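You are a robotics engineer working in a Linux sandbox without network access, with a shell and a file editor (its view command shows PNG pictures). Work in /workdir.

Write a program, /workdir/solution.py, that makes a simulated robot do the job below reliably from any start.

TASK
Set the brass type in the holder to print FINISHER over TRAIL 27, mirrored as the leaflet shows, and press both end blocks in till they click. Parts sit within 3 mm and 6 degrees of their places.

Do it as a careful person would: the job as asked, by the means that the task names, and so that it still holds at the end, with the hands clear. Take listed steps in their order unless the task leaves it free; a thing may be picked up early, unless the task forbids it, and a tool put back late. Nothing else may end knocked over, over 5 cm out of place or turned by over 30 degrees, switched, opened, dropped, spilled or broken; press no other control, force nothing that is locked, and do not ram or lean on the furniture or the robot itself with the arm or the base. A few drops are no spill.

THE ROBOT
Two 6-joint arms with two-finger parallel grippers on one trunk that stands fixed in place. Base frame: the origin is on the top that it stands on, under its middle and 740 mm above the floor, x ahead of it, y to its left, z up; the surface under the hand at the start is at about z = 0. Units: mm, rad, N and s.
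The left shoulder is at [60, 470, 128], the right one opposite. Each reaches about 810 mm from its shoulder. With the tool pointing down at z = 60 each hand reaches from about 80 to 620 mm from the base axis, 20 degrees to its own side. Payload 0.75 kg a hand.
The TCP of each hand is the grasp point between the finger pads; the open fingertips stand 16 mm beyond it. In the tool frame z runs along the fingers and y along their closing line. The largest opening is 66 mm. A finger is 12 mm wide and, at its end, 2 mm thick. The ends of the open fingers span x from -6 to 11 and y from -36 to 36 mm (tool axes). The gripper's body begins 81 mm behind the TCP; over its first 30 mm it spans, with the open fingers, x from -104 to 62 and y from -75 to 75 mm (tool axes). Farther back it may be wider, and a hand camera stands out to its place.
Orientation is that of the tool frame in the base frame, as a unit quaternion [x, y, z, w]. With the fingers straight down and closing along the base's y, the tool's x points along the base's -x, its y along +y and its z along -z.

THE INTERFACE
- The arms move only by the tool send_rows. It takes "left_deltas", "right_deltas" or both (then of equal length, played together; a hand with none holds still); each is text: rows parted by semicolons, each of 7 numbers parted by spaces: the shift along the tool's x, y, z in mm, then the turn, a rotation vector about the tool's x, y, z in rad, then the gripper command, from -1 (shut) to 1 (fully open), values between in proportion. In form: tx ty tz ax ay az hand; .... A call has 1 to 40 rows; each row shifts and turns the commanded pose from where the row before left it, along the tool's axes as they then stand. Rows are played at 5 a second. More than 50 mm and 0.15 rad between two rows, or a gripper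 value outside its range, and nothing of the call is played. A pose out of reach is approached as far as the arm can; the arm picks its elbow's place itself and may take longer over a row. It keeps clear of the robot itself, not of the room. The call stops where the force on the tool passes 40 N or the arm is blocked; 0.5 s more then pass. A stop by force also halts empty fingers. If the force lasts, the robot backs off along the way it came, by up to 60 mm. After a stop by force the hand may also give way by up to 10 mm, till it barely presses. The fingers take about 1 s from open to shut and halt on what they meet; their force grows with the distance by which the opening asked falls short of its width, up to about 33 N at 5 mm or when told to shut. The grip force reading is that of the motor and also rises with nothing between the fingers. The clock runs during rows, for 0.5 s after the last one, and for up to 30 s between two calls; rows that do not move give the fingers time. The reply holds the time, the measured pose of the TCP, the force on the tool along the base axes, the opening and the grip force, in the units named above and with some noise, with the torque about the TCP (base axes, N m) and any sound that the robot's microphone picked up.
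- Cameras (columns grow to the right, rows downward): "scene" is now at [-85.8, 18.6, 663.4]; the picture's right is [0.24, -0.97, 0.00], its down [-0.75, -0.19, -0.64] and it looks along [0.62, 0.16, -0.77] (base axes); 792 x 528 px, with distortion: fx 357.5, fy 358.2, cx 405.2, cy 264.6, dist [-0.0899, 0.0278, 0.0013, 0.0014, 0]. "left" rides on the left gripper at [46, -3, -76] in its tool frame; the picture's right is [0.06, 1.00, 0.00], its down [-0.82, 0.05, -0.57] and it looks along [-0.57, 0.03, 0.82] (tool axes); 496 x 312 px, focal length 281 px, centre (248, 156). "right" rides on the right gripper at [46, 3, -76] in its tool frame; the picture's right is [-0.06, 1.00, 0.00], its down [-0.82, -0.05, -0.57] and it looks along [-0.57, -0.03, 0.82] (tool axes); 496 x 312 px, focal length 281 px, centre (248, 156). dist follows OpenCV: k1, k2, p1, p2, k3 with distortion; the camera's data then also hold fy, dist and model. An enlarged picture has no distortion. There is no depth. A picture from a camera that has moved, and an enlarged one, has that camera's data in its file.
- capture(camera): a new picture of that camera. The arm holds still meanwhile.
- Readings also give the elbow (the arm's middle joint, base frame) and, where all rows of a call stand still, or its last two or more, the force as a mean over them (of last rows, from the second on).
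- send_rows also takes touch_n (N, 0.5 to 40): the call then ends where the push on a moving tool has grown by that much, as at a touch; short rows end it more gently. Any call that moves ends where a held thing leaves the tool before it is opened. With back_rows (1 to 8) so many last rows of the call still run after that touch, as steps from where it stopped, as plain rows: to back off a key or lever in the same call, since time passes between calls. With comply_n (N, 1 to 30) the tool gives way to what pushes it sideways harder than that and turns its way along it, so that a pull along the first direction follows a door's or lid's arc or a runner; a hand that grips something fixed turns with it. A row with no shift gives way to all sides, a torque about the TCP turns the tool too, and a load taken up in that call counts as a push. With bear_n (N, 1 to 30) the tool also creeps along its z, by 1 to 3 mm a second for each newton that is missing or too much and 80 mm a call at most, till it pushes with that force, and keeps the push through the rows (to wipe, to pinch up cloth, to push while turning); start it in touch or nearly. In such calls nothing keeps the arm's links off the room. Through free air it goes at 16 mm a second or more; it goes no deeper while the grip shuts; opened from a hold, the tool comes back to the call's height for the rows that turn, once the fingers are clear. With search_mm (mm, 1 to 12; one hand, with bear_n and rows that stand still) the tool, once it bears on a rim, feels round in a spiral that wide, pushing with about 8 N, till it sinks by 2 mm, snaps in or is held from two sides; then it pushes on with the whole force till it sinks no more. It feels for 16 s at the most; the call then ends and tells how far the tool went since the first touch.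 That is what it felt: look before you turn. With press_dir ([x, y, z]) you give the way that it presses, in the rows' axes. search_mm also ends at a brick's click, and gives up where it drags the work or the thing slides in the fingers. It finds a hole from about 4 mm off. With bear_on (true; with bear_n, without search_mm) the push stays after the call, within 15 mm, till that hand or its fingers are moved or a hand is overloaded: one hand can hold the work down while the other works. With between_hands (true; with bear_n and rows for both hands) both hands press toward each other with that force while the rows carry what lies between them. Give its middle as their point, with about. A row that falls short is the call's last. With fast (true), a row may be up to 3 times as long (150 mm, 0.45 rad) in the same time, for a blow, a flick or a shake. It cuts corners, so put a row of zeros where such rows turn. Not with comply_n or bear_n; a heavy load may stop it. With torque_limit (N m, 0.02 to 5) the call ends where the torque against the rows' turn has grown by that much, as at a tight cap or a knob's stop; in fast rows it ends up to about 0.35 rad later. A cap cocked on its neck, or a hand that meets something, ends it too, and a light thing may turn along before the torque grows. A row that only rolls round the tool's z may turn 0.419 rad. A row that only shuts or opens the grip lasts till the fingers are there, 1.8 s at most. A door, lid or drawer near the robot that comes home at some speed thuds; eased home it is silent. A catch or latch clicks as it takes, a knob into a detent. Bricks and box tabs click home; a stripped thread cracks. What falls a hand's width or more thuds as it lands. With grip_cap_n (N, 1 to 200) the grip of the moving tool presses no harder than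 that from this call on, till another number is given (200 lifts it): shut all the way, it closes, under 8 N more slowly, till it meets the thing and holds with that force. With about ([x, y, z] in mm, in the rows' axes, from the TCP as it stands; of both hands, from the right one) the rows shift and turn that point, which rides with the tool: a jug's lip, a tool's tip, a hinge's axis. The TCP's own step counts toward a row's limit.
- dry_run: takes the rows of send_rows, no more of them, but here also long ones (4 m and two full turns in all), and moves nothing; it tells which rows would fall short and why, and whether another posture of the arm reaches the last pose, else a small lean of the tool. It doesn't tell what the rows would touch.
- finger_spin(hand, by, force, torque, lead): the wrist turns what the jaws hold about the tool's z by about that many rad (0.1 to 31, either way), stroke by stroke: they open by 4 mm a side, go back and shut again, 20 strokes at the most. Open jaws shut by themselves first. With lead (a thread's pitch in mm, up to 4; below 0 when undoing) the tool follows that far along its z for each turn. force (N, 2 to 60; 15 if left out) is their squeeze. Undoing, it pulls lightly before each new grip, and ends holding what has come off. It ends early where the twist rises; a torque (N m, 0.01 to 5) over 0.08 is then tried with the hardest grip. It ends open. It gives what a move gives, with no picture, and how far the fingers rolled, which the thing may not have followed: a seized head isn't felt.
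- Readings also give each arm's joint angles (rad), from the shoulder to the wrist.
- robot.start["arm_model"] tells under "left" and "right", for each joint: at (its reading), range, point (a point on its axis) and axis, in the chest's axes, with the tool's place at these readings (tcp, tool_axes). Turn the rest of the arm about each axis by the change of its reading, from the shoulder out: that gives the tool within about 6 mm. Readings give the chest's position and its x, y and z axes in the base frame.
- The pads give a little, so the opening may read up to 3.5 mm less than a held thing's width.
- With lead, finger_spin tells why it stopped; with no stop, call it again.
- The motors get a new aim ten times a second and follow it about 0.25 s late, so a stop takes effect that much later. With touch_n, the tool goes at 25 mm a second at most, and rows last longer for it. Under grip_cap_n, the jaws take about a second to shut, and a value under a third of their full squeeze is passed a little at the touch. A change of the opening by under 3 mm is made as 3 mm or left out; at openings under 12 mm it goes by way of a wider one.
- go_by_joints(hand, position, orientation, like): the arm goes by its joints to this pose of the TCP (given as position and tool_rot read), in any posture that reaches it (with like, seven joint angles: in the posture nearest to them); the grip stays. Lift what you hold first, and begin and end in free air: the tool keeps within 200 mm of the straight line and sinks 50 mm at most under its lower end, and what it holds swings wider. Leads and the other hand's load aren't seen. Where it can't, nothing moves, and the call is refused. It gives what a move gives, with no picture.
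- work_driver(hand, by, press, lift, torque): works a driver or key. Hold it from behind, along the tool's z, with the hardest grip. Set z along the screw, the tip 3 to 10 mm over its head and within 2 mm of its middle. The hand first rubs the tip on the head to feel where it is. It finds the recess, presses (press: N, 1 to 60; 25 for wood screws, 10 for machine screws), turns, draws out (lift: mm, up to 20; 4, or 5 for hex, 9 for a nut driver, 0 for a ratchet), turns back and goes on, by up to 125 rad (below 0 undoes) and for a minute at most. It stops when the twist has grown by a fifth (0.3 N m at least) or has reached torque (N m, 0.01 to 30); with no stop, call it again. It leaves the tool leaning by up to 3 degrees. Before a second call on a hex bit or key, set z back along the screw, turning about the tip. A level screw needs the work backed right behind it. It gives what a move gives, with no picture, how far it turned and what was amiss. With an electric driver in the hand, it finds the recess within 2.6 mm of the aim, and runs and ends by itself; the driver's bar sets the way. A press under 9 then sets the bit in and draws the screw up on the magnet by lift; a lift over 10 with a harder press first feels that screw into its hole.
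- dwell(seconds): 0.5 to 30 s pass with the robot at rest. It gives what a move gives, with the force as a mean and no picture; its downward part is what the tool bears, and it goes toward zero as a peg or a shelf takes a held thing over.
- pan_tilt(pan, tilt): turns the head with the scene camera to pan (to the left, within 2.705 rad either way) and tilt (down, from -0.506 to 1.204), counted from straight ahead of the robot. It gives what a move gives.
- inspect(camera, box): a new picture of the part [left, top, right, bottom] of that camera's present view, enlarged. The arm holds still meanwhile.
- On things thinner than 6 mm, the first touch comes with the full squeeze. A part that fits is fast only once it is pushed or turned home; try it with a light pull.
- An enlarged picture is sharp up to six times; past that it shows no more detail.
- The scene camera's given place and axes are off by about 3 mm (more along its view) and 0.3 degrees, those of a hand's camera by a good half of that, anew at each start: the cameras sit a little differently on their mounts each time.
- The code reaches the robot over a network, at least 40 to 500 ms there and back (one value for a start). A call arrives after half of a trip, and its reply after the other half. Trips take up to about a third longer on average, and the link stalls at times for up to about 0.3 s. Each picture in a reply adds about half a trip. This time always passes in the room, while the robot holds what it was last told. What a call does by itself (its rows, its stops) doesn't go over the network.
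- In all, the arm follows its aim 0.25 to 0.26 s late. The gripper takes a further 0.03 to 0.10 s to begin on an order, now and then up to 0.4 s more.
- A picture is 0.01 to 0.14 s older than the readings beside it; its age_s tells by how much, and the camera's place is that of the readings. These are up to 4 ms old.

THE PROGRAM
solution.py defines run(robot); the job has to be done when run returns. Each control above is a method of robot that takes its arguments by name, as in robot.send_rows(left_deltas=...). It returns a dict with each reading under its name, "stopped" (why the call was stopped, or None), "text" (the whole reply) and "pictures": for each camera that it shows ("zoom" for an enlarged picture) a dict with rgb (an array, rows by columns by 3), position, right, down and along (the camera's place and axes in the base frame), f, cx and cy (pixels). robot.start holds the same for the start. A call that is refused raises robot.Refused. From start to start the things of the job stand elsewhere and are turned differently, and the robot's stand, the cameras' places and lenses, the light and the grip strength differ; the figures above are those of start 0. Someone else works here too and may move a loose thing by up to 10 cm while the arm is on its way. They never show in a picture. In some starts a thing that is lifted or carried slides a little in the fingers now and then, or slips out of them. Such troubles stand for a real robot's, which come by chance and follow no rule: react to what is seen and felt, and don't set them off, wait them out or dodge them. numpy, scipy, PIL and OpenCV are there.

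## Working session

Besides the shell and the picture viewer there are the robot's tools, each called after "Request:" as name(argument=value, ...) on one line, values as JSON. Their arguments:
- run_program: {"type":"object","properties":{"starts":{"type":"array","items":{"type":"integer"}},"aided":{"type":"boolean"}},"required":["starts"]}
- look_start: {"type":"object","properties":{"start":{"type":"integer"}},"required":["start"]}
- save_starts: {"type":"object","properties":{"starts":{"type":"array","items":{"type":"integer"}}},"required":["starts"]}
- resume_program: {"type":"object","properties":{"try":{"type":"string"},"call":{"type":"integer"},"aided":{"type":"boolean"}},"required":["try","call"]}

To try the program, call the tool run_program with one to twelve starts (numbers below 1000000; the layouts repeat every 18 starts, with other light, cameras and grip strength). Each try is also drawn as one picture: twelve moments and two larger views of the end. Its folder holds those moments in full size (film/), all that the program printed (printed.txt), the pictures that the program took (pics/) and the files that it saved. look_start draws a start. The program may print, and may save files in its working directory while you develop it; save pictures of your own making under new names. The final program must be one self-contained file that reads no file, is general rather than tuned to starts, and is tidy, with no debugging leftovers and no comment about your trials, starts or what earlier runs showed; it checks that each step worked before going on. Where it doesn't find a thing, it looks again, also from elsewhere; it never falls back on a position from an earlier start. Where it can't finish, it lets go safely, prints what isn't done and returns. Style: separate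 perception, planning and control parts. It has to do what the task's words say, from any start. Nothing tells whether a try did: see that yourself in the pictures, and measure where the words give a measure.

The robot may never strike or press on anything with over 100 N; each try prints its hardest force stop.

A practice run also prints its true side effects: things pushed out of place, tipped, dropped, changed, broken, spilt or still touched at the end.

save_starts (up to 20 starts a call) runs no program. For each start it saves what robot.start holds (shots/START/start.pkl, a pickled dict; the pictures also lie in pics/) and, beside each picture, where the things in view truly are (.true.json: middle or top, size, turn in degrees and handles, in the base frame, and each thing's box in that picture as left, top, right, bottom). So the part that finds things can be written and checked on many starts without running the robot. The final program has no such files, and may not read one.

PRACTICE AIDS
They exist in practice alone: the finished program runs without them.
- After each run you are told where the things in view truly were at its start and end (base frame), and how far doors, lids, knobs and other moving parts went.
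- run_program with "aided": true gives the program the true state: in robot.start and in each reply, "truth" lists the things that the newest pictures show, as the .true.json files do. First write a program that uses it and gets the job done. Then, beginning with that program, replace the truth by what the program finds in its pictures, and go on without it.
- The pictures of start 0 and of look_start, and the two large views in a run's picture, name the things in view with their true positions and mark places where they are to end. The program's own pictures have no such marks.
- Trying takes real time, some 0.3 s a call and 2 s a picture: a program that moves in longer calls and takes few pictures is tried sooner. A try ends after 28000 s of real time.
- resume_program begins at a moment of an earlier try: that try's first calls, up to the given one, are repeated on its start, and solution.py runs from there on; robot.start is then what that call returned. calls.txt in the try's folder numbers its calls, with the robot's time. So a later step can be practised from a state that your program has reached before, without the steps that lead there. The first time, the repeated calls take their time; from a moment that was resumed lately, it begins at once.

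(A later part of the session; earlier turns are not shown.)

```bash
cd /workdir; cat src/3_models.py
```

```text
# ======================================================================================
# Perception: how each thing looks
# ======================================================================================

LIKENESS = 0.88


def rounded_outline(eye, pose, half, top, radius, tone, spacing, slack):
    core = box_corners(half[0] - radius, half[1] - radius, radius, top - radius)
    return outline_edges(eye, apply(pose, core), tone, spacing, slack, radius)


def behind_bed(eye, points):
    """Which points are hidden by the bed or its rails; all in the holder's frame."""
    hidden = np.zeros(len(points), bool)
    for top, half in ((BED_TOP, BED_HALF), (RAIL_TOP, RAILS_HALF)):
        crossings = points + (eye - points) * (top - points[:, 2:]) / (eye[2] - points[:, 2:])
        hidden |= (points[:, 2] < top - 2) & np.all(abs(crossings[:, :2]) < half, 1)
    return hidden


def holder_edges(eye, pose):
    plate = rounded_outline(eye, pose, PLATE_HALF, PLATE_TOP, 1.5, DARK, 3, 0.2)
    plate[apply(inverse(pose), plate[:, POINT])[:, 2] < PLATE_TOP / 2, SLACK] = 1.5
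    bed = stacked_corners((*BED_HALF, BED_TOP), (*RAILS_HALF, RAIL_TOP))
    parts = [plate, outline_edges(eye, apply(pose, bed), BRIGHT, 3, 0.3),
             loop_edges(pose, rectangle(*LABEL_HALF) + LABEL_MIDDLE, PLATE_TOP, BRIGHT, 2)]
    half = (RAIL_END - CHANNEL_HALF[0]) / 2
    stop = np.vstack([box_corners(half, CHANNEL_HALF[1], RAIL_TOP - 1.4, RAIL_TOP - 1.3),
                      box_corners(half - 1.3, CHANNEL_HALF[1], RAIL_TOP - 0.1, RAIL_TOP)])
    for y in CHANNEL_Y:
        parts.append(outline_edges(eye, apply(pose, stop + (RAIL_END - half, y, 0)), REDDISH, 2, 0.3))
    edges = np.vstack(parts)
    return edges[~behind_bed(apply(inverse(pose), eye), apply(inverse(pose), edges[:, POINT]))]


def tray_edges(eye, pose):
    return rounded_outline(eye, pose, TRAY_HALF, TRAY_RIM, 2.0, REDDISH, 6, 0.8)


@functools.lru_cache(None)
def glyph_edges(name):
    return np.vstack([loop_edges(np.eye(4), loop, TYPE_HEIGHT, BRIGHT, 1.5) for loop in GLYPHS[name]])


@functools.lru_cache(None)
def glyph_picture(name, per_mm):
    """The glyph's face as View.plane_pixels(pose, 7, 9, per_mm) shows it."""
    size = np.array([14 * per_mm + 1, 18 * per_mm + 1])
    fine = np.zeros(8 * size[::-1], np.uint8)
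    cv2.fillPoly(fine, [np.int32(np.rint(8 * per_mm * loop + 4 * size - 0.5)) for loop in GLYPHS[name]], 255)
    return cv2.GaussianBlur(cv2.resize(np.float32(fine), size, interpolation=cv2.INTER_AREA), (0, 0), 0.4 * per_mm)


def block_edges(eye, pose):
    top = loop_edges(pose, rectangle(BLOCK_HALF[0] - 0.5, BLOCK_HALF[1]), BLOCK_HEIGHT - 0.3, ANY_CHANGE, 0.7, 0.25)
    facing = top[:, OUTWARD] @ unit(eye - top[0, POINT]) > 0.2
    return np.vstack([outline_edges(eye, apply(pose, BLOCK_SHAPE), BLUISH, 1.0, 0.1), top[facing]])


def piece_edges(eye, name, pose):
    if name == BLOCK:
        return block_edges(eye, pose)
    eye = apply(inverse(pose), eye)
    half = np.array([TYPE_WIDTH, TYPE_DEPTH]) / 2
    body = outline_edges(eye, TYPE_SHAPE, BRASSY, 1.5, 0.3)
    sight = unit(eye - TYPE_SHOULDER * UP)
    if name is None or sight[2] < 0.3:
        return moved(body, pose)
    body = body[body[:, POINT][:, 2] < TYPE_SHOULDER - 0.1]
    face = loop_edges(np.eye(4), rectangle(*half - 0.15), TYPE_SHOULDER, UNRED, 1.2, 0.15)
    if name == BLANK:
        return moved(np.vstack([body, face]), pose)
    # A wall of the relief that faces the camera may look like the glyph or like its dark ground.
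    glyph = glyph_edges(name).copy()
    wall = np.maximum(glyph[:, OUTWARD] @ sight, 0)
    glyph[wall > 0, 2] = (TYPE_SHOULDER + TYPE_HEIGHT) / 2
    glyph[:, SLACK] += 1.2 * wall
    return moved(np.vstack([body, face[face[:, OUTWARD] @ sight > 0.15], glyph]), pose)


def glyph_likeness(view, name, pose, reach=0):
    """The correlation of the picture with this glyph on a piece within reach of this pose."""
    patch = view.colours(view.plane_pixels(pose @ make_pose(UP * TYPE_HEIGHT), 7 + reach, 9 + reach, 3))[..., 1].copy()
    return float(cv2.matchTemplate(patch, glyph_picture(name, 3), cv2.TM_CCOEFF_NORMED).max())


def fit_resting(view, name, guess, height_doubt=0.0):
    """Fits a piece that may shift and turn on what it rests on."""
    return fit_model(view, lambda pose: piece_edges(view.eye, name, pose), guess,
                     [5, 5, height_doubt, 0, 0, 0.2], (1.6, 1.2, 0.8), make_pose(Piece(name, guess).middle))


def read_glyph(view, foot, reach, names=tuple(GLYPHS)):
    """Reads the upright type that stands within reach of this point. Gives its likeness and the piece."""
    trials = []
    for yaw in np.arange(0, 360, 10) * DEG:
        pose = level_pose(foot, yaw)
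        patch = view.colours(view.plane_pixels(raised(pose, TYPE_HEIGHT), 7 + reach, 9 + reach, 2))[..., 1].copy()
        for name in names:
            _, score, _, at = cv2.minMaxLoc(cv2.matchTemplate(patch, glyph_picture(name, 2), cv2.TM_CCOEFF_NORMED))
            trials.append((score, name, pose @ make_pose((at[0] / 2 - reach, at[1] / 2 - reach, 0))))
    trials.sort(key=lambda trial: -trial[0])
    pieces = [Piece(name, fit_resting(view, name, pose).pose) for _, name, pose in trials[:8]]
    return max(((glyph_likeness(view, piece.name, piece.pose), piece) for piece in pieces), key=lambda pair: pair[0])


def confirm(view, piece, reach=3.0, height_doubt=0.0):
    """The piece as this view shows it, if it still stands within reach of where it is thought to be."""
    poses = [level_pose(piece.middle, turn * DEG) @ make_pose(-piece.middle) @ piece.pose for turn in (-6, 0, 6)]
    _, pose, shift = search_model(view, lambda pose: piece_edges(view.eye, piece.name, pose), poses, reach, 0.8)[0]
    fit = fit_resting(view, piece.name, slid(view, pose, shift, 18), height_doubt)
    between_rails = piece.pose[2, 3] > BED_TOP - 4
    there = fit.support > (0.45 if between_rails else 0.6) and fit.seen > 20
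    if piece.name in GLYPHS:
        there = glyph_likeness(view, piece.name, fit.pose) > (min(0.7, 1.5 - fit.support) if there else LIKENESS)
    return Piece(piece.name, fit.pose) if there else None


def confirm_in_line(view, piece):
    """Like confirm, for a piece whose sides are hidden by the rails and by its neighbours."""
    if piece.name in GLYPHS:
        return confirm(view, piece, 5) or (piece if glyph_likeness(view, piece.name, piece.pose, 2) > 0.72 else None)
    top = view.plane_pixels(piece.pose @ make_pose(UP * piece.size), *piece.size[:2] / 2 - 2.5, 1)
    red, _, blue = np.moveaxis(view.colours(top), -1, 0)
    reddest = 0.8 * blue if piece.name == BLOCK else 0.6 * np.median(view.rgb[..., 1])
    return piece if np.mean(red < reddest) > 0.9 else None


def finger_outline(side, opening):
    """A finger's outline as its hand's camera sees it, in the frame of the fingertips."""
    return np.array([(15.9, 24.7, -53.0), (4.92, 1.93, 0), (4.92, 0, 0), (-4.92, 0, 0), (-31.5, 7.35, -75.0)]) \
        * (1, side, 1) + (0, side * opening / 2, 0)


def finger_edges(pose, opening):
    parts = []
    for side in (-1, 1):
        points = apply(pose, finger_outline(side, opening))
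        inward = -side * pose[:3, 1]
        parts += [edge_rows(points[1], points[1] + 0.65 * (points[0] - points[1]), pose[:3, 0], DARK, 1.5, 0.1),
                  edge_rows(points[2], points[3], inward, DARK, 1.3, 0.1),
                  edge_rows(points[3], points[4], inward, DARK, 2.0, 0.1)]
    return np.vstack(parts)


def hide_fingers(view, tips, opening):
    for side in (-1, 1):
        root = np.array([(-5, 45, -75.0), (22, 45, -66.0), (23.5, 5, -62.0)]) * (1, side, 1) + (0, side * opening / 2, 0)
        outline = finger_outline(side, opening)
        view.paint(view.hidden, apply(tips, outline), 0.008 * view.focal)
        view.paint(view.hidden, apply(tips, np.vstack([root, outline[-1]])), 0.008 * view.focal)
```

```bash
cd /workdir; cat src/4_survey.py src/5_hand.py
```

```text
# ======================================================================================
# Perception: the table through the head camera
# ======================================================================================

TABLE_TINT = np.array([0.89, 1.0, 0.86])


def blobs(view, mask, height, least, most):
    """The middles, on a level plane, of a mask's patches whose area (square mm) lies in a range."""
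    _, _, stats, middles = cv2.connectedComponentsWithStats(np.uint8(mask))
    points = view.on_level(middles[1:], height)
    areas = stats[1:, cv2.CC_STAT_AREA] * (view.depth(points) / view.focal) ** 2
    return points[(areas > least) & (areas < most)]


def is_brass(rgb):
    red, green, blue = np.moveaxis(rgb + 3, -1, 0)
    return (blue < 0.38 * red) & (green > 0.42 * red) & (green > 1.5 * blue)


def is_red(rgb):
    red, green, blue = np.moveaxis(rgb + 3, -1, 0)
    return (red > 1.7 * green) & (green < 1.4 * blue)


def is_blue(rgb):
    red, green, blue = np.moveaxis(rgb + 3, -1, 0)
    return (blue > 1.45 * red) & (blue > 1.15 * green)


def is_warm(rgb):
    red, green, blue = np.moveaxis(rgb + 3, -1, 0)
    return (red > 1.06 * green) & (green > 1.25 * blue)


def is_table(rgb):
    red, green, blue = np.moveaxis(rgb + 3, -1, 0)
    return (green > 1.03 * red) & (green > 1.06 * blue)


def table_colours(view):
    """The colours of the spots of the table top that a view shows."""
    spots = view.project(grid(np.arange(80, 500, 15.0), np.arange(-450, 450, 15.0), [0.0]))
    return view.colours(np.vstack([spots[view.shows(spots)], view.centre])[None])[0] + 1


def balance_colours(view):
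    """Takes the colour cast out of a whole view, going by the table top."""
    colours = table_colours(view)
    view.tint(np.clip(TABLE_TINT / np.median(colours / colours[:, 1:2], 0), 0.8, 1.2))


def holder_guesses(view):
    """The holder's likely poses, from pairs of red stops, the best first."""
    fits = []
    for far, near in itertools.permutations(blobs(view, is_red(view.rgb), RAIL_TOP, 30, 500), 2):
        if abs(norm(far - near) - 2 * CHANNEL_Y[0]) < 8:
            stops = level_pose((far + near) / 2 * (1, 1, 0), np.arctan2(*(far - near)[1::-1]) - np.pi / 2)
            fits.append(fit_model(view, lambda pose: holder_edges(view.eye, pose), stops @ make_pose((-74, 0, 0)),
                                  [10, 10, 0, 0, 0, 0.15], (10, 6, 4)))
    return [fit.pose for fit in sorted(fits, key=lambda fit: -fit.support) if fit.support > 0.45]


def fit_holder(view, guess):
    """Fits the holder in a close view: first level, from several starts, then tilted as the camera's error has it."""
    def model(pose):
        return holder_edges(view.eye, pose)

    level = max((fit_model(view, model, guess @ make_pose(shift), [10, 10, 10, 0, 0, 0.1], (4, 3, 1.5, 1))
                 for shift in grid((-4, 0, 4), (-4, 0, 4), [0])), key=lambda fit: fit.support)
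    return fit_model(view, model, level.pose, [10, 10, 10, 0.005, 0.005, 0.1], (1.5, 1))


def find_leaflet(view, holder):
    """The pose of the leaflet's middle, from the nearest long edge of the largest pale patch."""
    red, green, blue = np.moveaxis(view.rgb, -1, 0)
    brightness = np.median(table_colours(view)[:, 1])
    pale = (red > 0.97 * green) & (red < 1.2 * green) & (blue > 0.75 * green) & (green > 0.75 * brightness)
    pale = cv2.morphologyEx(np.uint8(pale), cv2.MORPH_OPEN, np.ones((3, 3)))
    pale = cv2.morphologyEx(pale, cv2.MORPH_CLOSE, np.ones((7, 7)))
    outlines = cv2.findContours(pale, cv2.RETR_EXTERNAL, cv2.CHAIN_APPROX_SIMPLE)[0]
    feet = []
    for outline in sorted(outlines, key=cv2.contourArea)[-3:]:
        corners = view.on_level(cv2.approxPolyDP(cv2.convexHull(outline), 4, True)[:, 0], 0)
        feet += [(a, b) for a, b in zip(corners, np.roll(corners, 1, 0)) if 1.4 < norm(a - b) / LEAFLET_HALF[0] < 2.3]
    if not feet:
        return None
    a, b = min(feet, key=lambda foot: norm(sum(foot) / 2 - holder[:3, 3]))
    along = (a - b) * np.sign(np.cross(a - b, a - holder[:3, 3])[2])
    foot = level_pose((a + b) / 2, np.arctan2(along[1], along[0]))
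    return foot @ make_pose(turn=(LEAFLET_SLOPE, 0, 0)) @ make_pose((0, LEAFLET_HALF[1], 0))


def find_tray(view):
    """The pose of the tray that fills the middle of a close view."""
    count, labels, stats, _ = cv2.connectedComponentsWithStats(np.uint8(is_warm(view.rgb)))
    if count < 2:
        return None
    pixels = np.argwhere(labels == 1 + stats[1:, cv2.CC_STAT_AREA].argmax())[::7, ::-1]
    (x, y), _, angle = cv2.minAreaRect(np.float32(view.on_level(pixels, TRAY_FLOOR)[:, :2]))
    fit = max((fit_model(view, lambda pose: tray_edges(view.eye, pose), level_pose((x, y, 0), (angle + turn) * DEG),
                         [10, 10, 0, 0, 0, 0.1], (10, 6, 3, 2)) for turn in (0, 90)), key=lambda fit: fit.support)
    return fit.pose if fit.support > 0.6 else None


def find_plain(view, name, foot, reach):
    """Fits an upright blank or end block that stands within reach of this point."""
    poses = [level_pose(foot, yaw) for yaw in np.arange(0, 180, 10) * DEG]
    found = search_model(view, lambda pose: piece_edges(view.eye, name, pose), poses, reach, 1.0)
    return max((fit_resting(view, name, slid(view, pose, shift, 15) @ level_pose((0, 0, 0), turn))
                for _, pose, shift in found[:4] for turn in (0, np.pi / 2)), key=lambda fit: fit.support)


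def identify_brass(view, table, point):
    """The upright piece of type whose sides show as a patch of brass at this point."""
    foot = point + 7 * unit((point - view.eye) * (1, 1, 0))
    foot[2] = table.ground(foot)
    likeness, piece = read_glyph(view, foot, 9)
    if likeness < LIKENESS:
        fit = find_plain(view, BLANK, foot, 9)
        piece = Piece(BLANK, fit.pose)
        if fit.support < 0.7 or max(glyph_likeness(view, name, pose) for name in GLYPHS
                                    for pose in (fit.pose, fit.pose @ HALF_TURN)) > 0.6:
            return None
    return piece.facing_like(table.holder)


def identify_blue(view, table, point):
    """The end block that shows as a blue patch at this point."""
    fit = find_plain(view, BLOCK, np.r_[point[:2], table.ground(point)], 9)
    return Piece(BLOCK, fit.pose) if fit.support > 0.6 else None


def unexplained(view, table, mask, margin=1.5):
    """The part of a mask that shows neither a known piece nor the leaflet."""
    known = np.zeros_like(view.hidden)
    for piece in table.pieces:
        view.paint(known, piece.corners, margin * view.focal / view.depth(piece.middle))
    if table.leaflet is not None:
        view.paint(known, apply(table.leaflet, box_corners(*LEAFLET_HALF, 0, 1)))
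    return mask & (known == 0)


def within_work_area(points):
    return points[(norm(points[:, :2]) > 65) & (points[:, 0] > -50) & (points[:, 0] < 660) & (abs(points[:, 1]) < 750)]


def find_strays(view, table, margin=1.5):
    strays = []
    for colour, name in ((is_brass, None), (is_blue, BLOCK)):
        mask = cv2.erode(np.uint8(unexplained(view, table, colour(view.rgb), margin)), None)
        for point in within_work_area(blobs(view, mask, 14, 25, 2500)):
            on_bed = view.on_level(view.project(point), BED_TOP + 12)
            strays.append(Stray(name, on_bed if table.ground(on_bed) == BED_TOP else point, []))
    return strays


class Surveyor:
    """Maps the table with the head camera, whose mounting error it takes from the holder."""

    def __init__(self, robot):
        self.robot = robot
        self.correction = np.eye(4)
        self.wide = self.holder = self.leaflet = None

    def look_wide(self):
        self.wide = take_view(self.robot, "scene")
        self.wide.pose = self.correction @ self.wide.given_pose
        balance_colours(self.wide)
        return self.wide

    def look_at(self, point, zoom=4):
        return take_close_view(self.robot, "scene", self.wide, point, zoom)

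    def find_holder(self):
        """Finds the holder, which is screwed down, turning the head if need be."""
        for pan in (None, 0.3, 0.8, -0.3):
            if pan is not None:
                self.robot.pan_tilt(pan=pan, tilt=0.9)
            for guess in holder_guesses(self.look_wide())[:3]:
                fit = fit_holder(self.look_at(guess[:3, 3]), guess)
                if fit.support > 0.6:
                    self.holder = level_pose(fit.pose[:3, 3] * (1, 1, 0), yaw_of(fit.pose))
                    self.correction = self.holder @ inverse(fit.pose)
                    return
        raise Setback("the holder is not in sight")

    @staticmethod
    def gather(view, table, earlier):
        """Adds what a close view shows to the table.

        At the first look all pieces stand upright. Later, one that has left its place may lie
        anyhow, so it is noted as a stray, to be examined from all sides.
        """
        def is_new(piece):
            return (piece is not None and view.shows(view.project(piece.corners)).all()
                    and all(norm(piece.middle - other.middle) > 10 for other in table.pieces))

        if earlier is None:
            found = ((identify_blue if stray.name == BLOCK else identify_brass)(view, table, stray.point)
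                     for stray in find_strays(view, table))
        else:
            found = (confirm(view, old) for old in earlier.loose if old.upright and is_new(old))
        for piece in filter(is_new, found):
            table.loose.append(piece)

    @staticmethod
    def read_lines(view, table, filled):
        """Checks so many slots of each line as have been filled.

        Only a line's open end can be disturbed, so what is hidden before the last piece that shows is still there.
        """
        for line, text in enumerate(LINES):
            due = [Piece(name, table.slot(line, index)) for index, name in enumerate((text + BLOCK)[:filled[line]])]
            seen = [confirm_in_line(view, piece) for piece in due]
            while due and not (seen[-1] and seen[-1].is_in(due[-1].pose)):
                table.loose += filter(None, [seen.pop()])
                due.pop()
            table.lines[line].extend(found or piece for found, piece in zip(seen, due))

    def survey(self, earlier, filled):
        """A new map of the table."""
        if self.holder is None:
            self.find_holder()
        wide = self.look_wide()
        if (leaflet := find_leaflet(wide, self.holder)) is not None:
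            self.leaflet = leaflet
        table = Table(self.holder, self.leaflet)
        spots = grid(np.arange(80, 500, 20.0), np.arange(-300, 500, 20.0), [0.0])
        around = wide.project(spots[:, None] + grid([-35, 0, 35], [-35, 0, 35], [0]))
        table.bare = spots[(is_table(wide.colours(around)) & wide.shows(around)).all(1)]

        views = [self.look_at(apply(self.holder, BED_TOP * UP), 6)]
        self.read_lines(views[0], table, filled)
        for point in within_work_area(blobs(wide, is_warm(wide.rgb), TRAY_FLOOR, 12000, 50000)):
            view = self.look_at(point)
            if (tray := find_tray(view)) is not None:
                table.trays.append(tray)
                views.append(view)
            else:
                table.cartons.append(make_pose(wide.on_level(wide.project(point), CARTON_HALF[2])))
        for view in views:
            self.gather(view, table, earlier)
        for point in within_work_area(blobs(wide, unexplained(wide, table, ~is_table(wide.rgb)), 12, 150, 2500)):
            views.append(self.look_at(point, 6))
            self.gather(views[-1], table, earlier)
        for view in views[::-1]:
            for stray in find_strays(view, table):
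                if all(norm(stray.point - other.point) > 15 for other in table.strays if other.name == stray.name):
                    table.strays.append(Stray(stray.name, stray.point, [view]))
        return table


# ======================================================================================
# Perception: where a hand truly is, and what it holds
# ======================================================================================
# A hand's pose is that of its "tips": the point between the fingers' ends, with the tool's axes.

JOINTS = [0, 1, 3, 4, 5, 6]
CRANK = 0.195  # the elbow's reading with the arm straight
LEAST_WRIST_BEND = 0.15  # nearer to straight, the joints on both sides of the wrist whirl round
FOOT_RADIUS = 120.0  # the robot keeps the core of its gripper this far from the axis of the arm's foot
GRIPPER_CORE = np.vstack([grid((-25, 10), (-45, 0, 45), [-110]), grid([0], (-25, 0, 25), [-25])])
TIPS_IN_TOOL = make_pose((3.0, 0.0, 16.0))
CAMERA_IN_TIPS = {"left": make_pose((43.2, -2.5, -92.1), (-0.4894, -0.4622, 1.4596)),
                  "right": make_pose((43.2, 2.5, -92.1), (-0.4689, -0.4977, 1.5749))}


class Chain:
    """An arm's links as its motors read them."""

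    def __init__(self, start, side):
        model = start["arm_model"][side]
        chest = make_pose(start["chest position"], turn_of(np.transpose(start["chest axes"])))
        self.zero, self.limits = np.array(model["at"])[JOINTS], np.array(model["range"])[JOINTS]
        self.limits[4, 0] = LEAST_WRIST_BEND
        self.points = apply(chest, np.array(model["point"])[JOINTS])
        self.axes = unit(np.array(model["axis"])[JOINTS]) @ chest[:3, :3].T
        self.tool = chest @ make_pose(model["tcp"], turn_of(np.transpose(model["tool_axes"])))
        self.shoulder = self.points[1]

    def forward(self, angles):
        """The tool's pose and its Jacobian."""
        motion, points, axes = np.eye(4), [], []
        for point, axis, angle in zip(self.points, self.axes, angles - self.zero):
            points.append(apply(motion, point))
            axes.append(motion[:3, :3] @ axis)
            step = make_pose(turn=axis * angle)
            step[:3, 3] = point - step[:3, :3] @ point
            motion = motion @ step
        pose = motion @ self.tool
        return pose, np.vstack([np.cross(axes, pose[:3, 3] - points).T, np.transpose(axes)])

    def guess(self, tool):
        """Rough joint angles for a pose of the tool, with the elbow up and the wrist bent down."""
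        wrist = apply(tool @ inverse(self.tool), self.points[4]) - self.shoulder
        span = norm(self.points[2] - self.points[1]) + norm(self.points[4] - self.points[2])
        half_bend, rise = np.arccos(min(norm(wrist) / span, 0.99)), np.arcsin(unit(wrist)[2])
        swing = np.arctan2(wrist[1], wrist[0]) * self.axes[0, 2]
        angles = np.array([swing, np.pi / 2 - CRANK - rise - half_bend, CRANK + 2 * half_bend, 0, 1.3, 0])
        for _ in range(6):
            pose, jacobian = self.forward(angles)
            angles[3:5] += np.linalg.lstsq(jacobian[3:, 3:], np.cross(pose[:3, 2], tool[:3, 2]), rcond=0.05)[0][:2]
        angles[5] = yaw_of(inverse(pose) @ tool) * (jacobian[3:, 5] @ pose[:3, 2])
        return angles

    def loads(self, angles):
        """How long a lever the hand's weight has on each joint, as a share of a usual reach."""
        return abs(self.forward(angles)[1][2]) / 400


class Hand:
    """The true pose of a hand for given joint readings: a Kalman filter over the arm's errors.

    The errors are those of the joints' zeros, their sag, the tool's mount, the arm's foot,
    and a local one that fades as the hand moves on.
    """
    ZEROS, SAG, TOOL, FOOT, LOCAL = (slice(start, start + 6) for start in range(0, 30, 6))
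    DOUBT = np.r_[0.01, 0.015, 0.015, 0.03, 0.03, 0.07, 0, 0.015, 0.015, 0, 0.02, 0, [4] * 3, [0.02] * 3,
                  5, 5, 1, 0.003, 0.003, 0.005, [0.8] * 3, [0.005] * 3]

    def __init__(self, start, side):
        self.side, self.chain = side, Chain(start, side)
        self.errors = np.zeros(len(self.DOUBT))
        self.covariance = np.diag(self.DOUBT ** 2)
        self.mount = CAMERA_IN_TIPS[side]
        self.failed_grips = []

    def forward(self, angles):
        """The pose of the tips, and how it changes with each error; the first six columns are the Jacobian."""
        loads = self.chain.loads(angles)
        tool, jacobian = self.chain.forward(angles + self.errors[self.ZEROS] + loads * self.errors[self.SAG])
        foot, mount, local = (make_pose(*self.errors[part].reshape(2, 3)) for part in (self.FOOT, self.TOOL, self.LOCAL))
        tips = tool @ TIPS_IN_TOOL @ mount
        jacobian[:3] += np.cross(jacobian[3:].T, tips[:3, 3] - tool[:3, 3]).T
        tips = foot @ tips
        tips[:3, :3] = local[:3, :3] @ tips[:3, :3]
        tips[:3, 3] += local[:3, 3]
        by_foot = np.eye(6)
        by_foot[:3, 3:] = np.cross(np.eye(3), tips[:3, 3]).T
        return tips, np.hstack([jacobian, jacobian * loads, np.kron(np.eye(2), tips[:3, :3]), by_foot, np.eye(6)])

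    def solve(self, goal, angles=None, margin=0.03):
        """The joint readings, near these if given, that put the tips at a goal; None if it is out of reach."""
        if angles is None:
            angles = self.chain.guess(goal @ inverse(TIPS_IN_TOOL))
        for _ in range(25):
            tips, jacobian = self.forward(angles)
            step = np.linalg.lstsq(jacobian[:, :6], difference(goal, tips), rcond=None)[0]
            angles = angles + step / max(1.0, abs(step).max() / 0.4)
            if abs(step).max() < 1e-4:
                angles[5] = (angles[5] + np.pi) % (2 * np.pi) - np.pi
                return angles if self.room(angles, tips) > margin else None
        return None

    def room(self, angles, tips):
        """How far the arm is from the nearest end of a joint or from its own foot, with 100 mm counting as 1 rad."""
        from_foot = norm((apply(tips, GRIPPER_CORE) - self.chain.shoulder)[:, :2]) - FOOT_RADIUS
        return np.r_[angles - self.chain.limits[:, 0], self.chain.limits[:, 1] - angles, from_foot / 100].min()

    def fade(self, distance):
        kept = np.ones(len(self.DOUBT))
        kept[self.LOCAL] = np.exp(-distance / 150)
        self.errors = self.errors * kept
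        self.covariance = self.covariance * np.outer(kept, kept) + np.diag((1 - kept ** 2) * self.DOUBT ** 2)

    def calibrate_mount(self, view, opening):
        """Finds the camera's place on the hand from the outline of the open fingers."""
        view.pose = self.mount
        fit = fit_model(view, lambda pose: finger_edges(pose, opening), np.eye(4), [3] * 3 + [0.003] * 3,
                        (6, 3, 1.5, 0.8))
        if fit.support > 0.6:
            self.mount = inverse(fit.pose) @ self.mount
        return fit.support > 0.6

    def locate(self, view, angles, table, ignored=None):
        """Corrects the errors, and the view's pose, by the known things in view.

        Tells whether they matched. Where plenty are in view and do not match, the doubt grows.
        """
        tips, slopes = self.forward(angles)
        prior = slopes @ self.covariance @ slopes.T
        fit = fit_landmarks(view, landmark_edges(view, table, tips[:3, 3], ignored), tips[:3, 3], prior)
        if fit.seen < 40 or fit.support < (0.65 if np.diag(prior)[:3].max() < 25 else 0.8):
            if fit.seen > 100:
                self.covariance = self.covariance + np.diag(0.05 * self.DOUBT ** 2)
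            return False
        gain = self.covariance @ slopes.T @ np.linalg.inv(prior)
        seen = inverse(fit.pose) @ tips
        for _ in range(2):
            self.errors = self.errors + gain @ difference(seen, self.forward(angles)[0])
        self.covariance = self.covariance - gain @ (prior - fit.covariance) @ gain.T
        view.pose = seen @ self.mount
        return True


def landmark_edges(view, table, place, ignored):
    """The edges of holder, trays and glyphs near a place, but for those behind a piece."""
    def distance(points):
        return norm(points[..., :2] - place[:2])

    edges = np.vstack([holder_edges(view.eye, table.holder)] + [tray_edges(view.eye, tray) for tray in table.trays])
    edges = edges[distance(edges[:, POINT]) < 240]
    edges[:, SLACK] = np.hypot(edges[:, SLACK], 0.003 * distance(edges[:, POINT]))
    covered = np.zeros_like(view.hidden)
    for piece in table.pieces:
        if distance(piece.middle) < 240:
            view.paint(covered, piece.corners, 3)
    pixels = np.int32(np.clip(view.project(edges[:, POINT]), 0, view.size - 1))
    glyphs = [moved(glyph_edges(piece.name), piece.pose) for piece in table.pieces
              if piece.name in GLYPHS and piece.upright and piece is not ignored and distance(piece.middle) < 100]
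    for glyph in glyphs:
        glyph[:, SLACK] = 0.4
    return np.vstack([edges[covered[pixels[:, 1], pixels[:, 0]] == 0]] + [glyph[::2] for glyph in glyphs])


def fit_landmarks(view, edges, place, prior):
    """Fits the motion, about a place, that takes the landmarks to where the view shows them.

    While the match is poor, the fit starts afresh from other motions that the prior allows.
    """
    def fitted(offset, reaches):
        start = frame @ make_pose(offset[:3], offset[3:]) @ inverse(frame)
        return fit_model(view, lambda pose: moved(edges, pose), np.eye(4), prior, reaches, frame, start)

    frame, fine = make_pose(place), [4, 2.5, 1.5, 1]
    doubt = np.sqrt(np.diag(prior)[:3].max())
    coarse = [reach for reach in (20, 14, 10, 6) if reach < 4 + 2 * doubt]
    offsets = np.random.default_rng(0).multivariate_normal(np.zeros(6), prior, int(4 * doubt))
    best = fitted(np.zeros(6), fine)
    for offset in np.vstack([np.zeros(6), offsets]):
        if best.support > 0.85:
            break
        best = max(best, fitted(offset, coarse + fine), key=lambda fit: fit.support * min(fit.seen, 150))
    return fitted(best.offset, fine[1:]) if doubt > 3 else best


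def fit_held(view, name, tips, seat):
    """The pose, in the frame of the tips, of the piece that was last held in this seat; None if it is gone."""
    def model(pose):
        return piece_edges(view.eye, name, pose)

    def fitted(guess, doubt):
        return fit_model(view, model, guess, [doubt, 0.5, doubt, 0.005, 0.04 * doubt, 0.005], (1.5, 1.0, 0.8), tips)

    def merit(fit):
        change = difference(fit.pose @ make_pose(UP * 16), tips @ seat @ make_pose(UP * 16))
        return fit.score - 2 * min(norm(change[:3]), 4) - 0.5 * norm(change[3:]) / DEG

    fits = [fitted(tips @ seat, 0.1), fitted(tips @ seat, 3)]
    if fits[0].support < 0.75 or fits[1].support > fits[0].support + 0.1:
        poses = [tips @ make_pose((x, 0, z), (0, pitch * DEG, 0)) @ seat
                 for x, z, pitch in grid((-6, -3, 0, 3, 6), (-3, 0, 3, 6), (-30, -20, -10, 0, 10, 20, 30))]
        fits += [fitted(slid(view, pose, shift, 15), 3) for _, pose, shift in search_model(view, model, poses, 1.6, 0.8)[:8]]
    fit = max(fits, key=merit)
    return inverse(tips) @ fit.pose if fit.support > 0.5 and fit.seen > 20 else None
```

```bash
cd /workdir; cat src/5b_fallen.py src/6_plan.py
```

```text
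# ======================================================================================
# Perception: a piece that lies anyhow, from several views
# ======================================================================================


@functools.lru_cache(None)
def body_samples(name):
    """Samples on a body's edges, about its middle: their points, directions and both faces' normals."""
    corners = BLOCK_SHAPE[:12] if name == BLOCK else box_corners(TYPE_WIDTH / 2, TYPE_DEPTH / 2, 0.5, TYPE_SHOULDER)
    hull = ConvexHull(corners - UP * Piece(name, None).size / 2)
    rows = []
    for first, second in itertools.combinations(range(len(hull.simplices)), 2):
        ends = hull.points[np.intersect1d(hull.simplices[first], hull.simplices[second])]
        normals = hull.equations[[first, second], :3]
        if len(ends) == 2 and normals[0] @ normals[1] < 0.95:
            points = edge_rows(*ends, UP, DARK, 3.5, 0)[:, POINT]
            rows += [(point, unit(ends[1] - ends[0]), *normals) for point in points]
    return np.swapaxes(rows, 0, 1)


class Evidence:
    """What one view tells of a body near a point: its edges, and how well each pixel's colour suits it."""

    def __init__(self, view, table, name, point):
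        self.view, self.name = view, name
        self.scale = view.focal / view.depth(point)
        self.free = free = unexplained(view, table, view.hidden == 0, 0)
        down, right = np.gradient(np.log(self.blurred(view.rgb, 0.15) + 12) * self.scale, axis=(0, 1))
        edges = np.dstack([(down ** 2 - right ** 2).sum(-1), -2 * (down * right).sum(-1)])
        self.edges = edges * (free / (norm(edges) + 0.06))[..., None]
        red, _, blue = np.moveaxis(view.rgb + 3, -1, 0)
        suits = (0.8 - red / blue) / 0.3 if name == BLOCK else (0.52 - blue / red) / 0.2
        self.colour = self.blurred(np.clip(suits, -1, 1) * free, 1.0)
        self.field = None

    def blurred(self, picture, width):
        return cv2.GaussianBlur(np.float32(picture), (0, 0), width * self.scale)

    def focus(self, blur):
        self.field = self.blurred(self.edges, blur) * np.float32(np.hypot(1, 2.2 * blur))

    def score(self, turns, places):
        """How well the body matches in each of these poses of its middle."""
        points, directions, first, second = body_samples(self.name)
        axes = self.view.pose[:3, :3]
        turns, places = np.swapaxes(turns, 1, 2) @ axes, ((places - self.view.eye) @ axes)[:, None]
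        rays, directions = points @ turns + places, directions @ turns

        def lookup(picture, rays):
            pixels = self.view.centre + self.view.focal * rays[..., :2] / rays[..., 2:]
            return cv2.remap(picture, np.float32(pixels), None, cv2.INTER_LINEAR)

        visible = np.minimum((first @ turns * rays).sum(-1), (second @ turns * rays).sum(-1)) < 0
        x, y = np.moveaxis(directions[..., :2] - rays[..., :2] * directions[..., 2:] / rays[..., 2:], -1, 0)
        length = np.hypot(x, y) + 1e-6
        match = (lookup(self.field, rays) * np.stack([x * x - y * y, 2 * x * y], -1)).sum(-1) / length
        fill = lookup(self.colour, 0.75 * rays + 0.25 * places).mean(1)
        return (match * visible).sum(1) / (length * visible).sum(1) + 0.35 * fill

    def colour_at(self, places):
        pixels = np.float32(self.view.project(places))[None]
        return cv2.remap(self.blurred(self.colour, 5), pixels, None, cv2.INTER_LINEAR)[0]

    def gleam(self, middle, normal):
        """How evenly brassy one side of a piece of type is; nothing if it does not show."""
        shares = grid(*[np.linspace(-0.8, 0.8, 12) if abs(part) < 0.5 else [part] for part in normal])
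        points = apply(middle, shares * Piece(None, None).size / 2)
        pixels = self.view.project(points)
        pixels = np.int32(pixels[self.view.shows(pixels)])
        pixels = pixels[self.free[pixels[:, 1], pixels[:, 0]]]
        if len(pixels) < len(points) / 3 or unit(self.view.eye - points.mean(0)) @ middle[:3, :3] @ normal < 0.25:
            return []
        colours = self.view.colours(pixels[None])[0]
        dullest = np.percentile(colours @ (1, 0, -1), 15) / np.median(self.view.rgb[..., 1])
        return [dullest - 0.5 * np.log(colours[:, 1] + 5).std()]


def fit_body(evidence, places):
    """Searches all attitudes for a body about these places. Gives its score and the pose of its middle."""
    random = np.random.default_rng(0)

    def score(turns, places):
        return np.mean([part.score(turns, places) for part in evidence], 0)

    turns = Rotation.random(15000, random).as_matrix()
    places = random.choice(places, len(turns)) + random.normal(size=(len(turns), 3))
    for blur, kept, rounds in ((2.0, 100, 12), (1.0, 48, 8), (0.5, 24, 12)):
        for part in evidence:
            part.focus(blur)
        best = np.argsort(-score(turns, places))[:kept]
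        turns, places = turns[best], places[best]
        for spread in blur * np.geomspace(1, 0.25, rounds):
            steps = random.normal(size=(16 * kept, 6)) * spread
            steps[:kept] = 0
            turns = Rotation.from_rotvec(steps[:, 3:] / 12).as_matrix() @ np.tile(turns, (16, 1, 1))
            places = np.tile(places, (16, 1)) + 0.7 * steps[:, :3]
            scores = score(turns, places)
            best = scores.reshape(16, kept).argmax(0) * kept + np.arange(kept)
            best = best[np.argsort(-scores[best])]
            turns, places, top = turns[best], places[best], scores[best[0]]
        # The body is nearly a cube, so each of its quarter turns is tried as well.
        pose = make_pose(places[0], turn_of(turns[0]))
        turns = (turns[:4, None] @ QUARTER_TURNS[:, :3, :3]).reshape(-1, 3, 3)
        places = np.repeat(places[:4], len(QUARTER_TURNS), 0)
    return top, pose


def face_upward(evidence, middle):
    """The pose of a piece of type's middle, turned so that its z leaves the dark face.

    Where all the sides that show are brassy, the face is one that does not show.
    """
    def gleam(turn):
        gleams = sum((part.gleam(middle, turn[:3, 2]) for part in evidence), [])
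        return (np.mean(gleams) if gleams else 0.08) + 0.12 * abs(turn[1, 2])

    return middle @ min(QUARTER_TURNS[QUARTER_TURNS[:, 0, 0] == 1], key=gleam)


def confirm_fallen(view, table, piece, reach):
    """Like confirm, for a piece in any attitude."""
    others = replace(table, loose=[other for other in table.loose if other is not piece])
    evidence = Evidence(view, others, piece.name, piece.middle)
    evidence.focus(0.8)
    steps = np.arange(-reach, reach + 0.1, 0.5)
    shifts = grid(steps, steps, [0.0])
    scores = evidence.score(np.tile(piece.pose[:3, :3], (len(shifts), 1, 1)), piece.middle + shifts)
    return Piece(piece.name, make_pose(shifts[scores.argmax()]) @ piece.pose) if scores.max() > 0.5 else None


def read_face(views, pose):
    """The piece of type that stands face up in this pose or in its half turn."""
    def likeness(piece):
        return np.mean([glyph_likeness(view, piece.name, piece.pose, 1) for view in views])

    def fitted_likeness(piece):
        return np.mean([glyph_likeness(view, piece.name, (confirm(view, piece, 4, 1.5) or piece).pose, 2) for view in views])

    piece = max((Piece(name, either) for name in GLYPHS for either in (pose, pose @ HALF_TURN)), key=likeness)
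    if likeness(piece) < 0.6:
        return Piece(BLANK, pose)
    return max((piece, Piece(piece.name, piece.pose @ HALF_TURN)), key=fitted_likeness)


def find_standing(views, table, names, point):
    """The type with one of these glyphs that most views show upright, at the same place, near a point."""
    for view in views[:2]:
        piece = read_glyph(view, np.r_[point[:2], table.ground(point)], 16, names)[1]
        if np.mean([glyph_likeness(other, piece.name, piece.pose, 2) > 0.78 for other in views]) > 0.7:
            return read_face(views, piece.pose)
    return None


def find_lying(views, table, name, point):
    """The end block, or piece of type, that lies near a point in any attitude; None if there is none."""
    evidence = [Evidence(view, table, name, point) for view in views]
    places = point + grid(*[np.arange(-24, 25, 3.0)] * 3)
    places = places[places[:, 2] > 6]
    votes = np.mean([part.colour_at(places) for part in evidence], 0) - 0.005 * norm(places - point)
    score, middle = fit_body(evidence, places[votes > votes.max() - 0.3])
    if score < 0.55:
        return None
    piece = Piece(name, None)
    piece.pose = (middle if name == BLOCK else face_upward(evidence, middle)) @ make_pose(-UP * piece.size / 2)
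    foot = piece.pose[:3, 3]
    if piece.pose[2, 2] > np.cos(5 * DEG) and abs(foot[2] - table.ground(foot)) < 3:
        piece.pose = at_height(level_pose(foot, yaw_of(piece.pose)), table.ground(foot))
    return read_face(views, piece.pose) if piece.upright and name is None else piece


def examine(stray, table, lacking):
    """A piece at a stray that is not yet on the map, which lacks pieces of these names; None if there is none."""
    def is_new(piece):
        return piece is not None and all(norm(piece.middle - other.middle) > 11 for other in table.pieces)

    glyphs = sorted(lacking & GLYPHS.keys())
    piece = find_standing(stray.views, table, glyphs, stray.point) if glyphs and stray.name is None else None
    if not is_new(piece):
        piece = find_lying(stray.views, table, stray.name, stray.point)
    if not is_new(piece):
        return None
    if piece.name == BLANK and BLANK not in lacking:
        return Piece(None, piece.pose @ make_pose(UP * piece.size, (np.pi, 0, 0)))
    return piece


# ======================================================================================
# Planning
# ======================================================================================
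# A grip is the pose of the tips in the frame of the piece that they hold.

FINGERS_DOWN = make_pose(turn=(0, np.pi, 0))
CARRY_HEIGHT, SURVEY_HEIGHT = 68.0, 200.0
POLE_HALF, POLE_FOOT_HALF = 35.0, 55.0
FULL_OPENING, CHANNEL_OPENING = 66.0, 30.0
GRIP_OFFSETS = ((0, 0, -1.5), (0, 0, -5), (4, 0, -2), (-4, 0, -2))
ELBOW_BENDS = (0.88, 0.63, 0.35)  # a nearly straight arm is the last resort: friction drowns what it feels
MOST_LEAN = 21 * DEG  # a piece that is let go leaning less than this tips onto its lowest side


@dataclass
class Move:
    """One arm's carrying of a piece to a goal pose, which is either its final place or a stop on the way."""
    side: str
    piece: Piece
    grip: np.ndarray
    opening: float
    goal: np.ndarray
    final: bool


def obstacles(table, ignored=None, leaflet_margin=10.0):
    """What the gripper must keep out of, as boxes: their poses and their half sizes."""
    boxes = [(np.eye(4), (2000, 2000, 0)), (np.eye(4), (POLE_HALF, POLE_HALF, 700)),
             (np.eye(4), (POLE_FOOT_HALF, POLE_FOOT_HALF, 30)), (table.holder, (*PLATE_HALF, PLATE_TOP)),
             (table.holder, (123, 12, PLATE_TOP)), (table.holder, (*BED_HALF, BED_TOP))]
    for y, side in itertools.product(CHANNEL_Y, (-1, 1)):
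        rail, wall = (0, y + side * (CHANNEL_HALF[1] + RAIL_WIDTH / 2), 0), (side * (RAIL_END - 4), y, 0)
        boxes += [(table.holder @ make_pose(rail), (RAIL_END, RAIL_WIDTH / 2, RAIL_TOP)),
                  (table.holder @ make_pose(wall), (4, CHANNEL_HALF[1], RAIL_TOP))]
    boxes += [(tray, (*TRAY_HALF, TRAY_RIM)) for tray in table.trays]
    boxes += [(carton, CARTON_HALF) for carton in table.cartons]
    boxes += [(piece.pose @ make_pose(UP * piece.size / 2), piece.size / 2) for piece in table.pieces
              if piece is not ignored]
    if table.leaflet is not None:
        boxes.append((table.leaflet @ make_pose((0, 0, -50)), np.r_[LEAFLET_HALF, 47] + leaflet_margin))
    return tuple(np.array(part) for part in zip(*boxes))


@functools.lru_cache(None)
def gripper_points(opening):
    """Points on the gripper's surface, in the frame of the tips."""
    share, side, height = grid((-1, -0.5, 0, 0.5, 1), (-1, 1), np.r_[0:36:3, 36:81:9]).T
    fingers = [np.c_[share * (5.3 + 0.35 * height), side * (opening / 2 + thickness), -height]
               for thickness in (0.1 * height, 2 + 0.43 * height)]
    body = grid(np.linspace(-62, 62, 5), np.linspace(-75, 75, 9), (-95, -130, -200))
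    motor = grid((-110, -85), np.linspace(-30, 30, 4), (-95, -130, -170))
    return np.vstack(fingers + [body, motor])


def clearance(points, boxes):
    """How far the nearest of these points is from the nearest box; negative inside."""
    poses, halves = boxes
    return (abs((points - poses[:, None, :3, 3]) @ poses[:, :3, :3]) - halves[:, None]).max(-1).min()


def pitched(degrees):
    return make_pose(turn=(0, degrees * DEG, 0))


def slant(tips):
    """How far the fingers point away from straight down."""
    return np.arccos(np.clip(-tips[2, 2], -1, 1))


def drawn_back(tips):
    """The pose from which the open fingers come in along their length."""
    return tips @ make_pose(UP * max(CARRY_HEIGHT - tips[2, 3], 30) / tips[2, 2])


def has_room(tips, opening, boxes):
    poses = (tips, tips @ make_pose(-15 * UP), drawn_back(tips), raised(tips, 40))
    return all(clearance(apply(pose, gripper_points(opening)), boxes) > 1.5 for pose in poses)


def reaches(hand, tips, bend=ELBOW_BENDS[-1]):
    """Whether a hand can work at this pose and above it, with its elbow bent at least so far."""
    solutions = ((hand.solve(pose), pose) for pose in (drawn_back(tips), raised(tips, 40), tips))
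    return all(angles is not None and angles[2] > bend and hand.room(angles, pose) > 0.13 for angles, pose in solutions)


def within_reach(hand, tips):
    """This pose, moved toward the shoulder or away from it as far as the arm needs."""
    inward = unit((hand.chain.shoulder - tips[:3, 3]) * (1, 1, 0))
    poses = (make_pose(shift * inward) @ tips for shift in (0, 5, -5, 10, -10, 20, -20, 40, -40, 80))
    return next((pose for pose in poses if hand.solve(pose) is not None), tips)


def holds(piece):
    """The grips at a piece's middle that take it from above by two opposite sides; the steepest first."""
    middle = make_pose(UP * piece.size / 2)
    grips = [middle @ turn @ pitched(pitch) for turn in QUARTER_TURNS for pitch in range(-40, 50, 10)]
    grips = [grip for grip in grips if slant(piece.pose @ grip) < 45 * DEG and abs((piece.pose @ grip)[2, 1]) < 0.6]
    return sorted(grips, key=lambda grip: slant(piece.pose @ grip) - 0.03 * grip[1, 1] - 0.03 * abs(grip[1, 1]))


def plan_grip(hand, piece, hold, boxes, bend, offsets=GRIP_OFFSETS):
    """A grip near this hold, and an opening, for which the fingers have room; None if there is none."""
    tips = piece.pose @ hold
    failed = any(norm((tips - pose)[:3, 3]) < 8 and angle_between(tips, pose) < 6 * DEG for pose in hand.failed_grips)
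    if not failed and reaches(hand, tips, bend):
        for offset, spare in itertools.product(offsets, (16, 8)):
            grip, opening = hold @ make_pose(offset), float(round(abs(hold[:3, 1]) @ piece.size + spare))
            if has_room(piece.pose @ grip, opening, boxes):
                return grip, opening
    return None


def plan_setting(hand, piece, slot, boxes, bend):
    """The move that takes a piece straight to its slot, with the camera on the line's open side."""
    for hold in holds(piece):
        across = hold[1, 1] > 0.9 or (piece.name == BLOCK and hold[1, 1] < -0.9)
        if across and slant(hold) < 15 * DEG and hold[2, 0] < 0.01:
            goal = slot if hold[1, 1] > 0 else slot @ HALF_TURN
            found = plan_grip(hand, piece, hold, boxes, bend, GRIP_OFFSETS[:1])
            if found and reaches(hand, goal @ found[0]):
                return Move(hand.side, piece, *found, goal, True)
    return None


def settled(attitude):
    """The attitude into which a leaning body tips."""
    axis = attitude[:3, abs(attitude[2, :3]).argmax()]
    tilt = np.cross(axis * np.sign(axis[2]), UP)
    return make_pose(turn=unit(tilt) * np.arcsin(norm(tilt))) @ attitude


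def resting_on(spot, piece, attitude):
    """The piece in an attitude, with its middle over a spot and its lowest corner on it."""
    turned = Piece(piece.name, attitude)
    return Piece(piece.name, make_pose(spot - np.r_[turned.middle[:2], turned.corners[:, 2].min()]) @ attitude)


def best_release(grip):
    """The cost and the attitude of letting a piece go from this grip so that it ends most nearly upright."""
    options = []
    for pitch in range(-30, 40, 10):
        attitude = FINGERS_DOWN @ pitched(pitch) @ inverse(grip)
        lean = angle_between(attitude, settled(attitude))
        if lean < MOST_LEAN:
            options.append((abs(pitch * DEG) + 3 * lean + 4 * (1 - settled(attitude)[2, 2]), attitude))
    return min(options, key=lambda option: option[0])


def free_spots(table, boxes, effort):
    """The bare spots with room for a piece: the handiest, and a thinner choice of the others."""
    def cost(spot):
        from_leaflet = np.inf if table.leaflet is None else apply(inverse(table.leaflet), spot)[2]
        return effort(spot) + 3 * max(110 - from_leaflet, 160 - norm(spot), 0)

    spots = sorted((spot for spot in table.bare if clearance(spot[None] + 32 * UP, boxes) > 31), key=cost)
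    return spots[:8] + spots[8:120:6]


def landings(hand, piece, grip, opening, spots, boxes, heading):
    """The poses on bare spots in which a hand can let a piece go, each with the piece as it then rests."""
    attitude = best_release(grip)[1]
    for turn, spot in itertools.product((0, 45, -45, 90, -90, 135, -135, 180), spots):
        turned = level_pose((0, 0, 0), heading - yaw_of(settled(attitude)) + turn * DEG) @ attitude
        goal = resting_on(spot, piece, turned).pose
        if has_room(goal @ grip, opening, boxes) and reaches(hand, goal @ grip, ELBOW_BENDS[1]):
            yield goal, resting_on(spot, piece, settled(turned))


def plan_landing(hand, table, piece, grip, opening, origin):
    """Where to put down a held piece: on the nearest bare spot, or else where it came from."""
    boxes = obstacles(table)
    spots = free_spots(table, boxes, lambda spot: norm(spot - piece.middle))
    return next(landings(hand, piece, grip, opening, spots, boxes, yaw_of(table.holder)), [origin])[0]


def plan_transfer(hands, table, piece, slot, boxes, bend, least=-1):
    """The move that puts a piece on a bare spot, as nearly upright as can be, from where it can go on.

    From there the first of the hands must be able to set it, or else to turn it up further.
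    The height of its z must end as least or more: 1 is upright, 0 on its side, -1 upside down.
    """
    def effort(spot):
        reach = max(norm((spot - either.chain.shoulder)[:2]) for either in (hand, hands[0]))
        return norm(spot - piece.middle) + norm(spot - slot[:3, 3]) + 6 * max(reach - 480, 0)

    def leads_on(rested):
        if rested.upright:
            return not piece.upright or plan_setting(hands[0], rested, slot, boxes, bend + 0.05)
        return plan_transfer([hand], table, rested, slot, boxes, bend, round(rested.pose[2, 2]) + 1)

    options = [hold for hold in holds(piece) if settled(best_release(hold)[1])[2, 2] > least - 0.5]
    options.sort(key=lambda hold: round(slant(piece.pose @ hold) + best_release(hold)[0], 2))
    grips = ((hand, plan_grip(hand, piece, hold, boxes, bend)) for hold in options for hand in hands)
    for hand, (grip, opening) in itertools.islice((pair for pair in grips if pair[1]), 4):
        spots = free_spots(table, boxes, effort)
        for goal, rested in itertools.islice(landings(hand, piece, grip, opening, spots, boxes, yaw_of(slot)), 0, 100, 3):
            if leads_on(rested):
                return Move(hand.side, piece, grip, opening, goal, False)
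    return None


def plan_move(hands, table, piece, slot, direct=True):
    """The next move of a piece toward a slot; None if no hand can take it."""
    hands = sorted(hands, key=lambda hand: norm(hand.chain.shoulder - table.holder[:3, 3]))
    if not reaches(hands[0], slot @ FINGERS_DOWN):
        hands.reverse()
    for leaflet_margin, bend in [(10, bend) for bend in ELBOW_BENDS] + [(-4, ELBOW_BENDS[-1])]:
        boxes = obstacles(table, piece, leaflet_margin)
        move = ((direct and plan_setting(hands[0], piece, slot, boxes, bend))
                or plan_transfer(hands, table, piece, slot, boxes, bend, 1 if piece.upright else -1))
        if move:
            return move
    return None


def plan_circling(hand, table, point):
    """The poses from which a hand's camera sees a point from up to four sides."""
    def usable(pose):
        return has_room(pose, FULL_OPENING, boxes) and reaches(hand, pose)

    def from_side(side):
        poses = (level_pose((*point[:2], CARRY_HEIGHT + 10), toward + (side + turn) * DEG) @ FINGERS_DOWN
                 @ make_pose((distance, 0, 0)) for distance in (70, 100, 30) for turn in (0, 25, -25))
        return itertools.islice(filter(usable, poses), 1)

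    boxes, toward = obstacles(table), np.arctan2(*(point - hand.chain.shoulder)[1::-1])
    return [pose for side in (-135, -45, 45, 135) for pose in from_side(side)]


def plan_lookouts(hand, table):
    """The high poses from which a hand's camera sees its side of the table."""
    inward = -np.sign(hand.chain.shoulder[1])
    poses = [at_height(level_pose(hand.chain.shoulder, inward * turn * DEG) @ make_pose((reach, 0, 0)) @ FINGERS_DOWN,
                       SURVEY_HEIGHT - 40) for turn in (80, 45, 10, -25) for reach in (220, 380)]
    return [pose for pose in poses if has_room(pose, FULL_OPENING, obstacles(table)) and reaches(hand, pose)]


def straight_path(hand, angles, goal, shares):
    """The joint angles at these shares of the straight way to a goal; None if it leaves the arm's reach."""
    end = hand.solve(goal)
    if end is None:
        return None
    start = hand.forward(angles)[0]
    margin = min(hand.room(angles, start), 0) - 0.02
    path = []
    for share in shares:
        blend = angles + share * (end - angles)
        pose = hand.forward(blend)[0]
        pose[:3, 3] = (start + share * (goal - start))[:3, 3]
        path.append(hand.solve(pose, blend, margin))
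    return None if any(step is None for step in path) else path


def plan_route(hand, angles, goal, table):
    """The waypoints to a goal that keep the arm within its reach and the gripper clear of everything."""
    boxes = obstacles(table)
    start = hand.forward(angles)[0]

    def room(pose):
        return clearance(apply(pose, gripper_points(36.0)), boxes)

    def is_free(origin, end):
        path = straight_path(hand, origin, end, np.linspace(0.05, 0.95, 12)) if origin is not None else None
        return path is not None and all(room(hand.forward(step)[0]) > needed for step in path)

    needed = min(room(start) - 1, room(goal) - 1, 15)
    if is_free(angles, goal):
        return [goal]
    places = grid(np.arange(150, 451, 75), np.arange(-400, 401, 80), [max(start[2, 3], goal[2, 3])])
    for place in sorted(places, key=lambda place: norm(place - start[:3, 3]) + norm(place - goal[:3, 3])):
        for via in (make_pose(place, turn_of(start)), make_pose(place, turn_of(goal))):
            if room(via) > needed and is_free(angles, via) and is_free(hand.solve(via), goal):
                return [via, goal]
    raise Setback("there is no free way for the hand")
```

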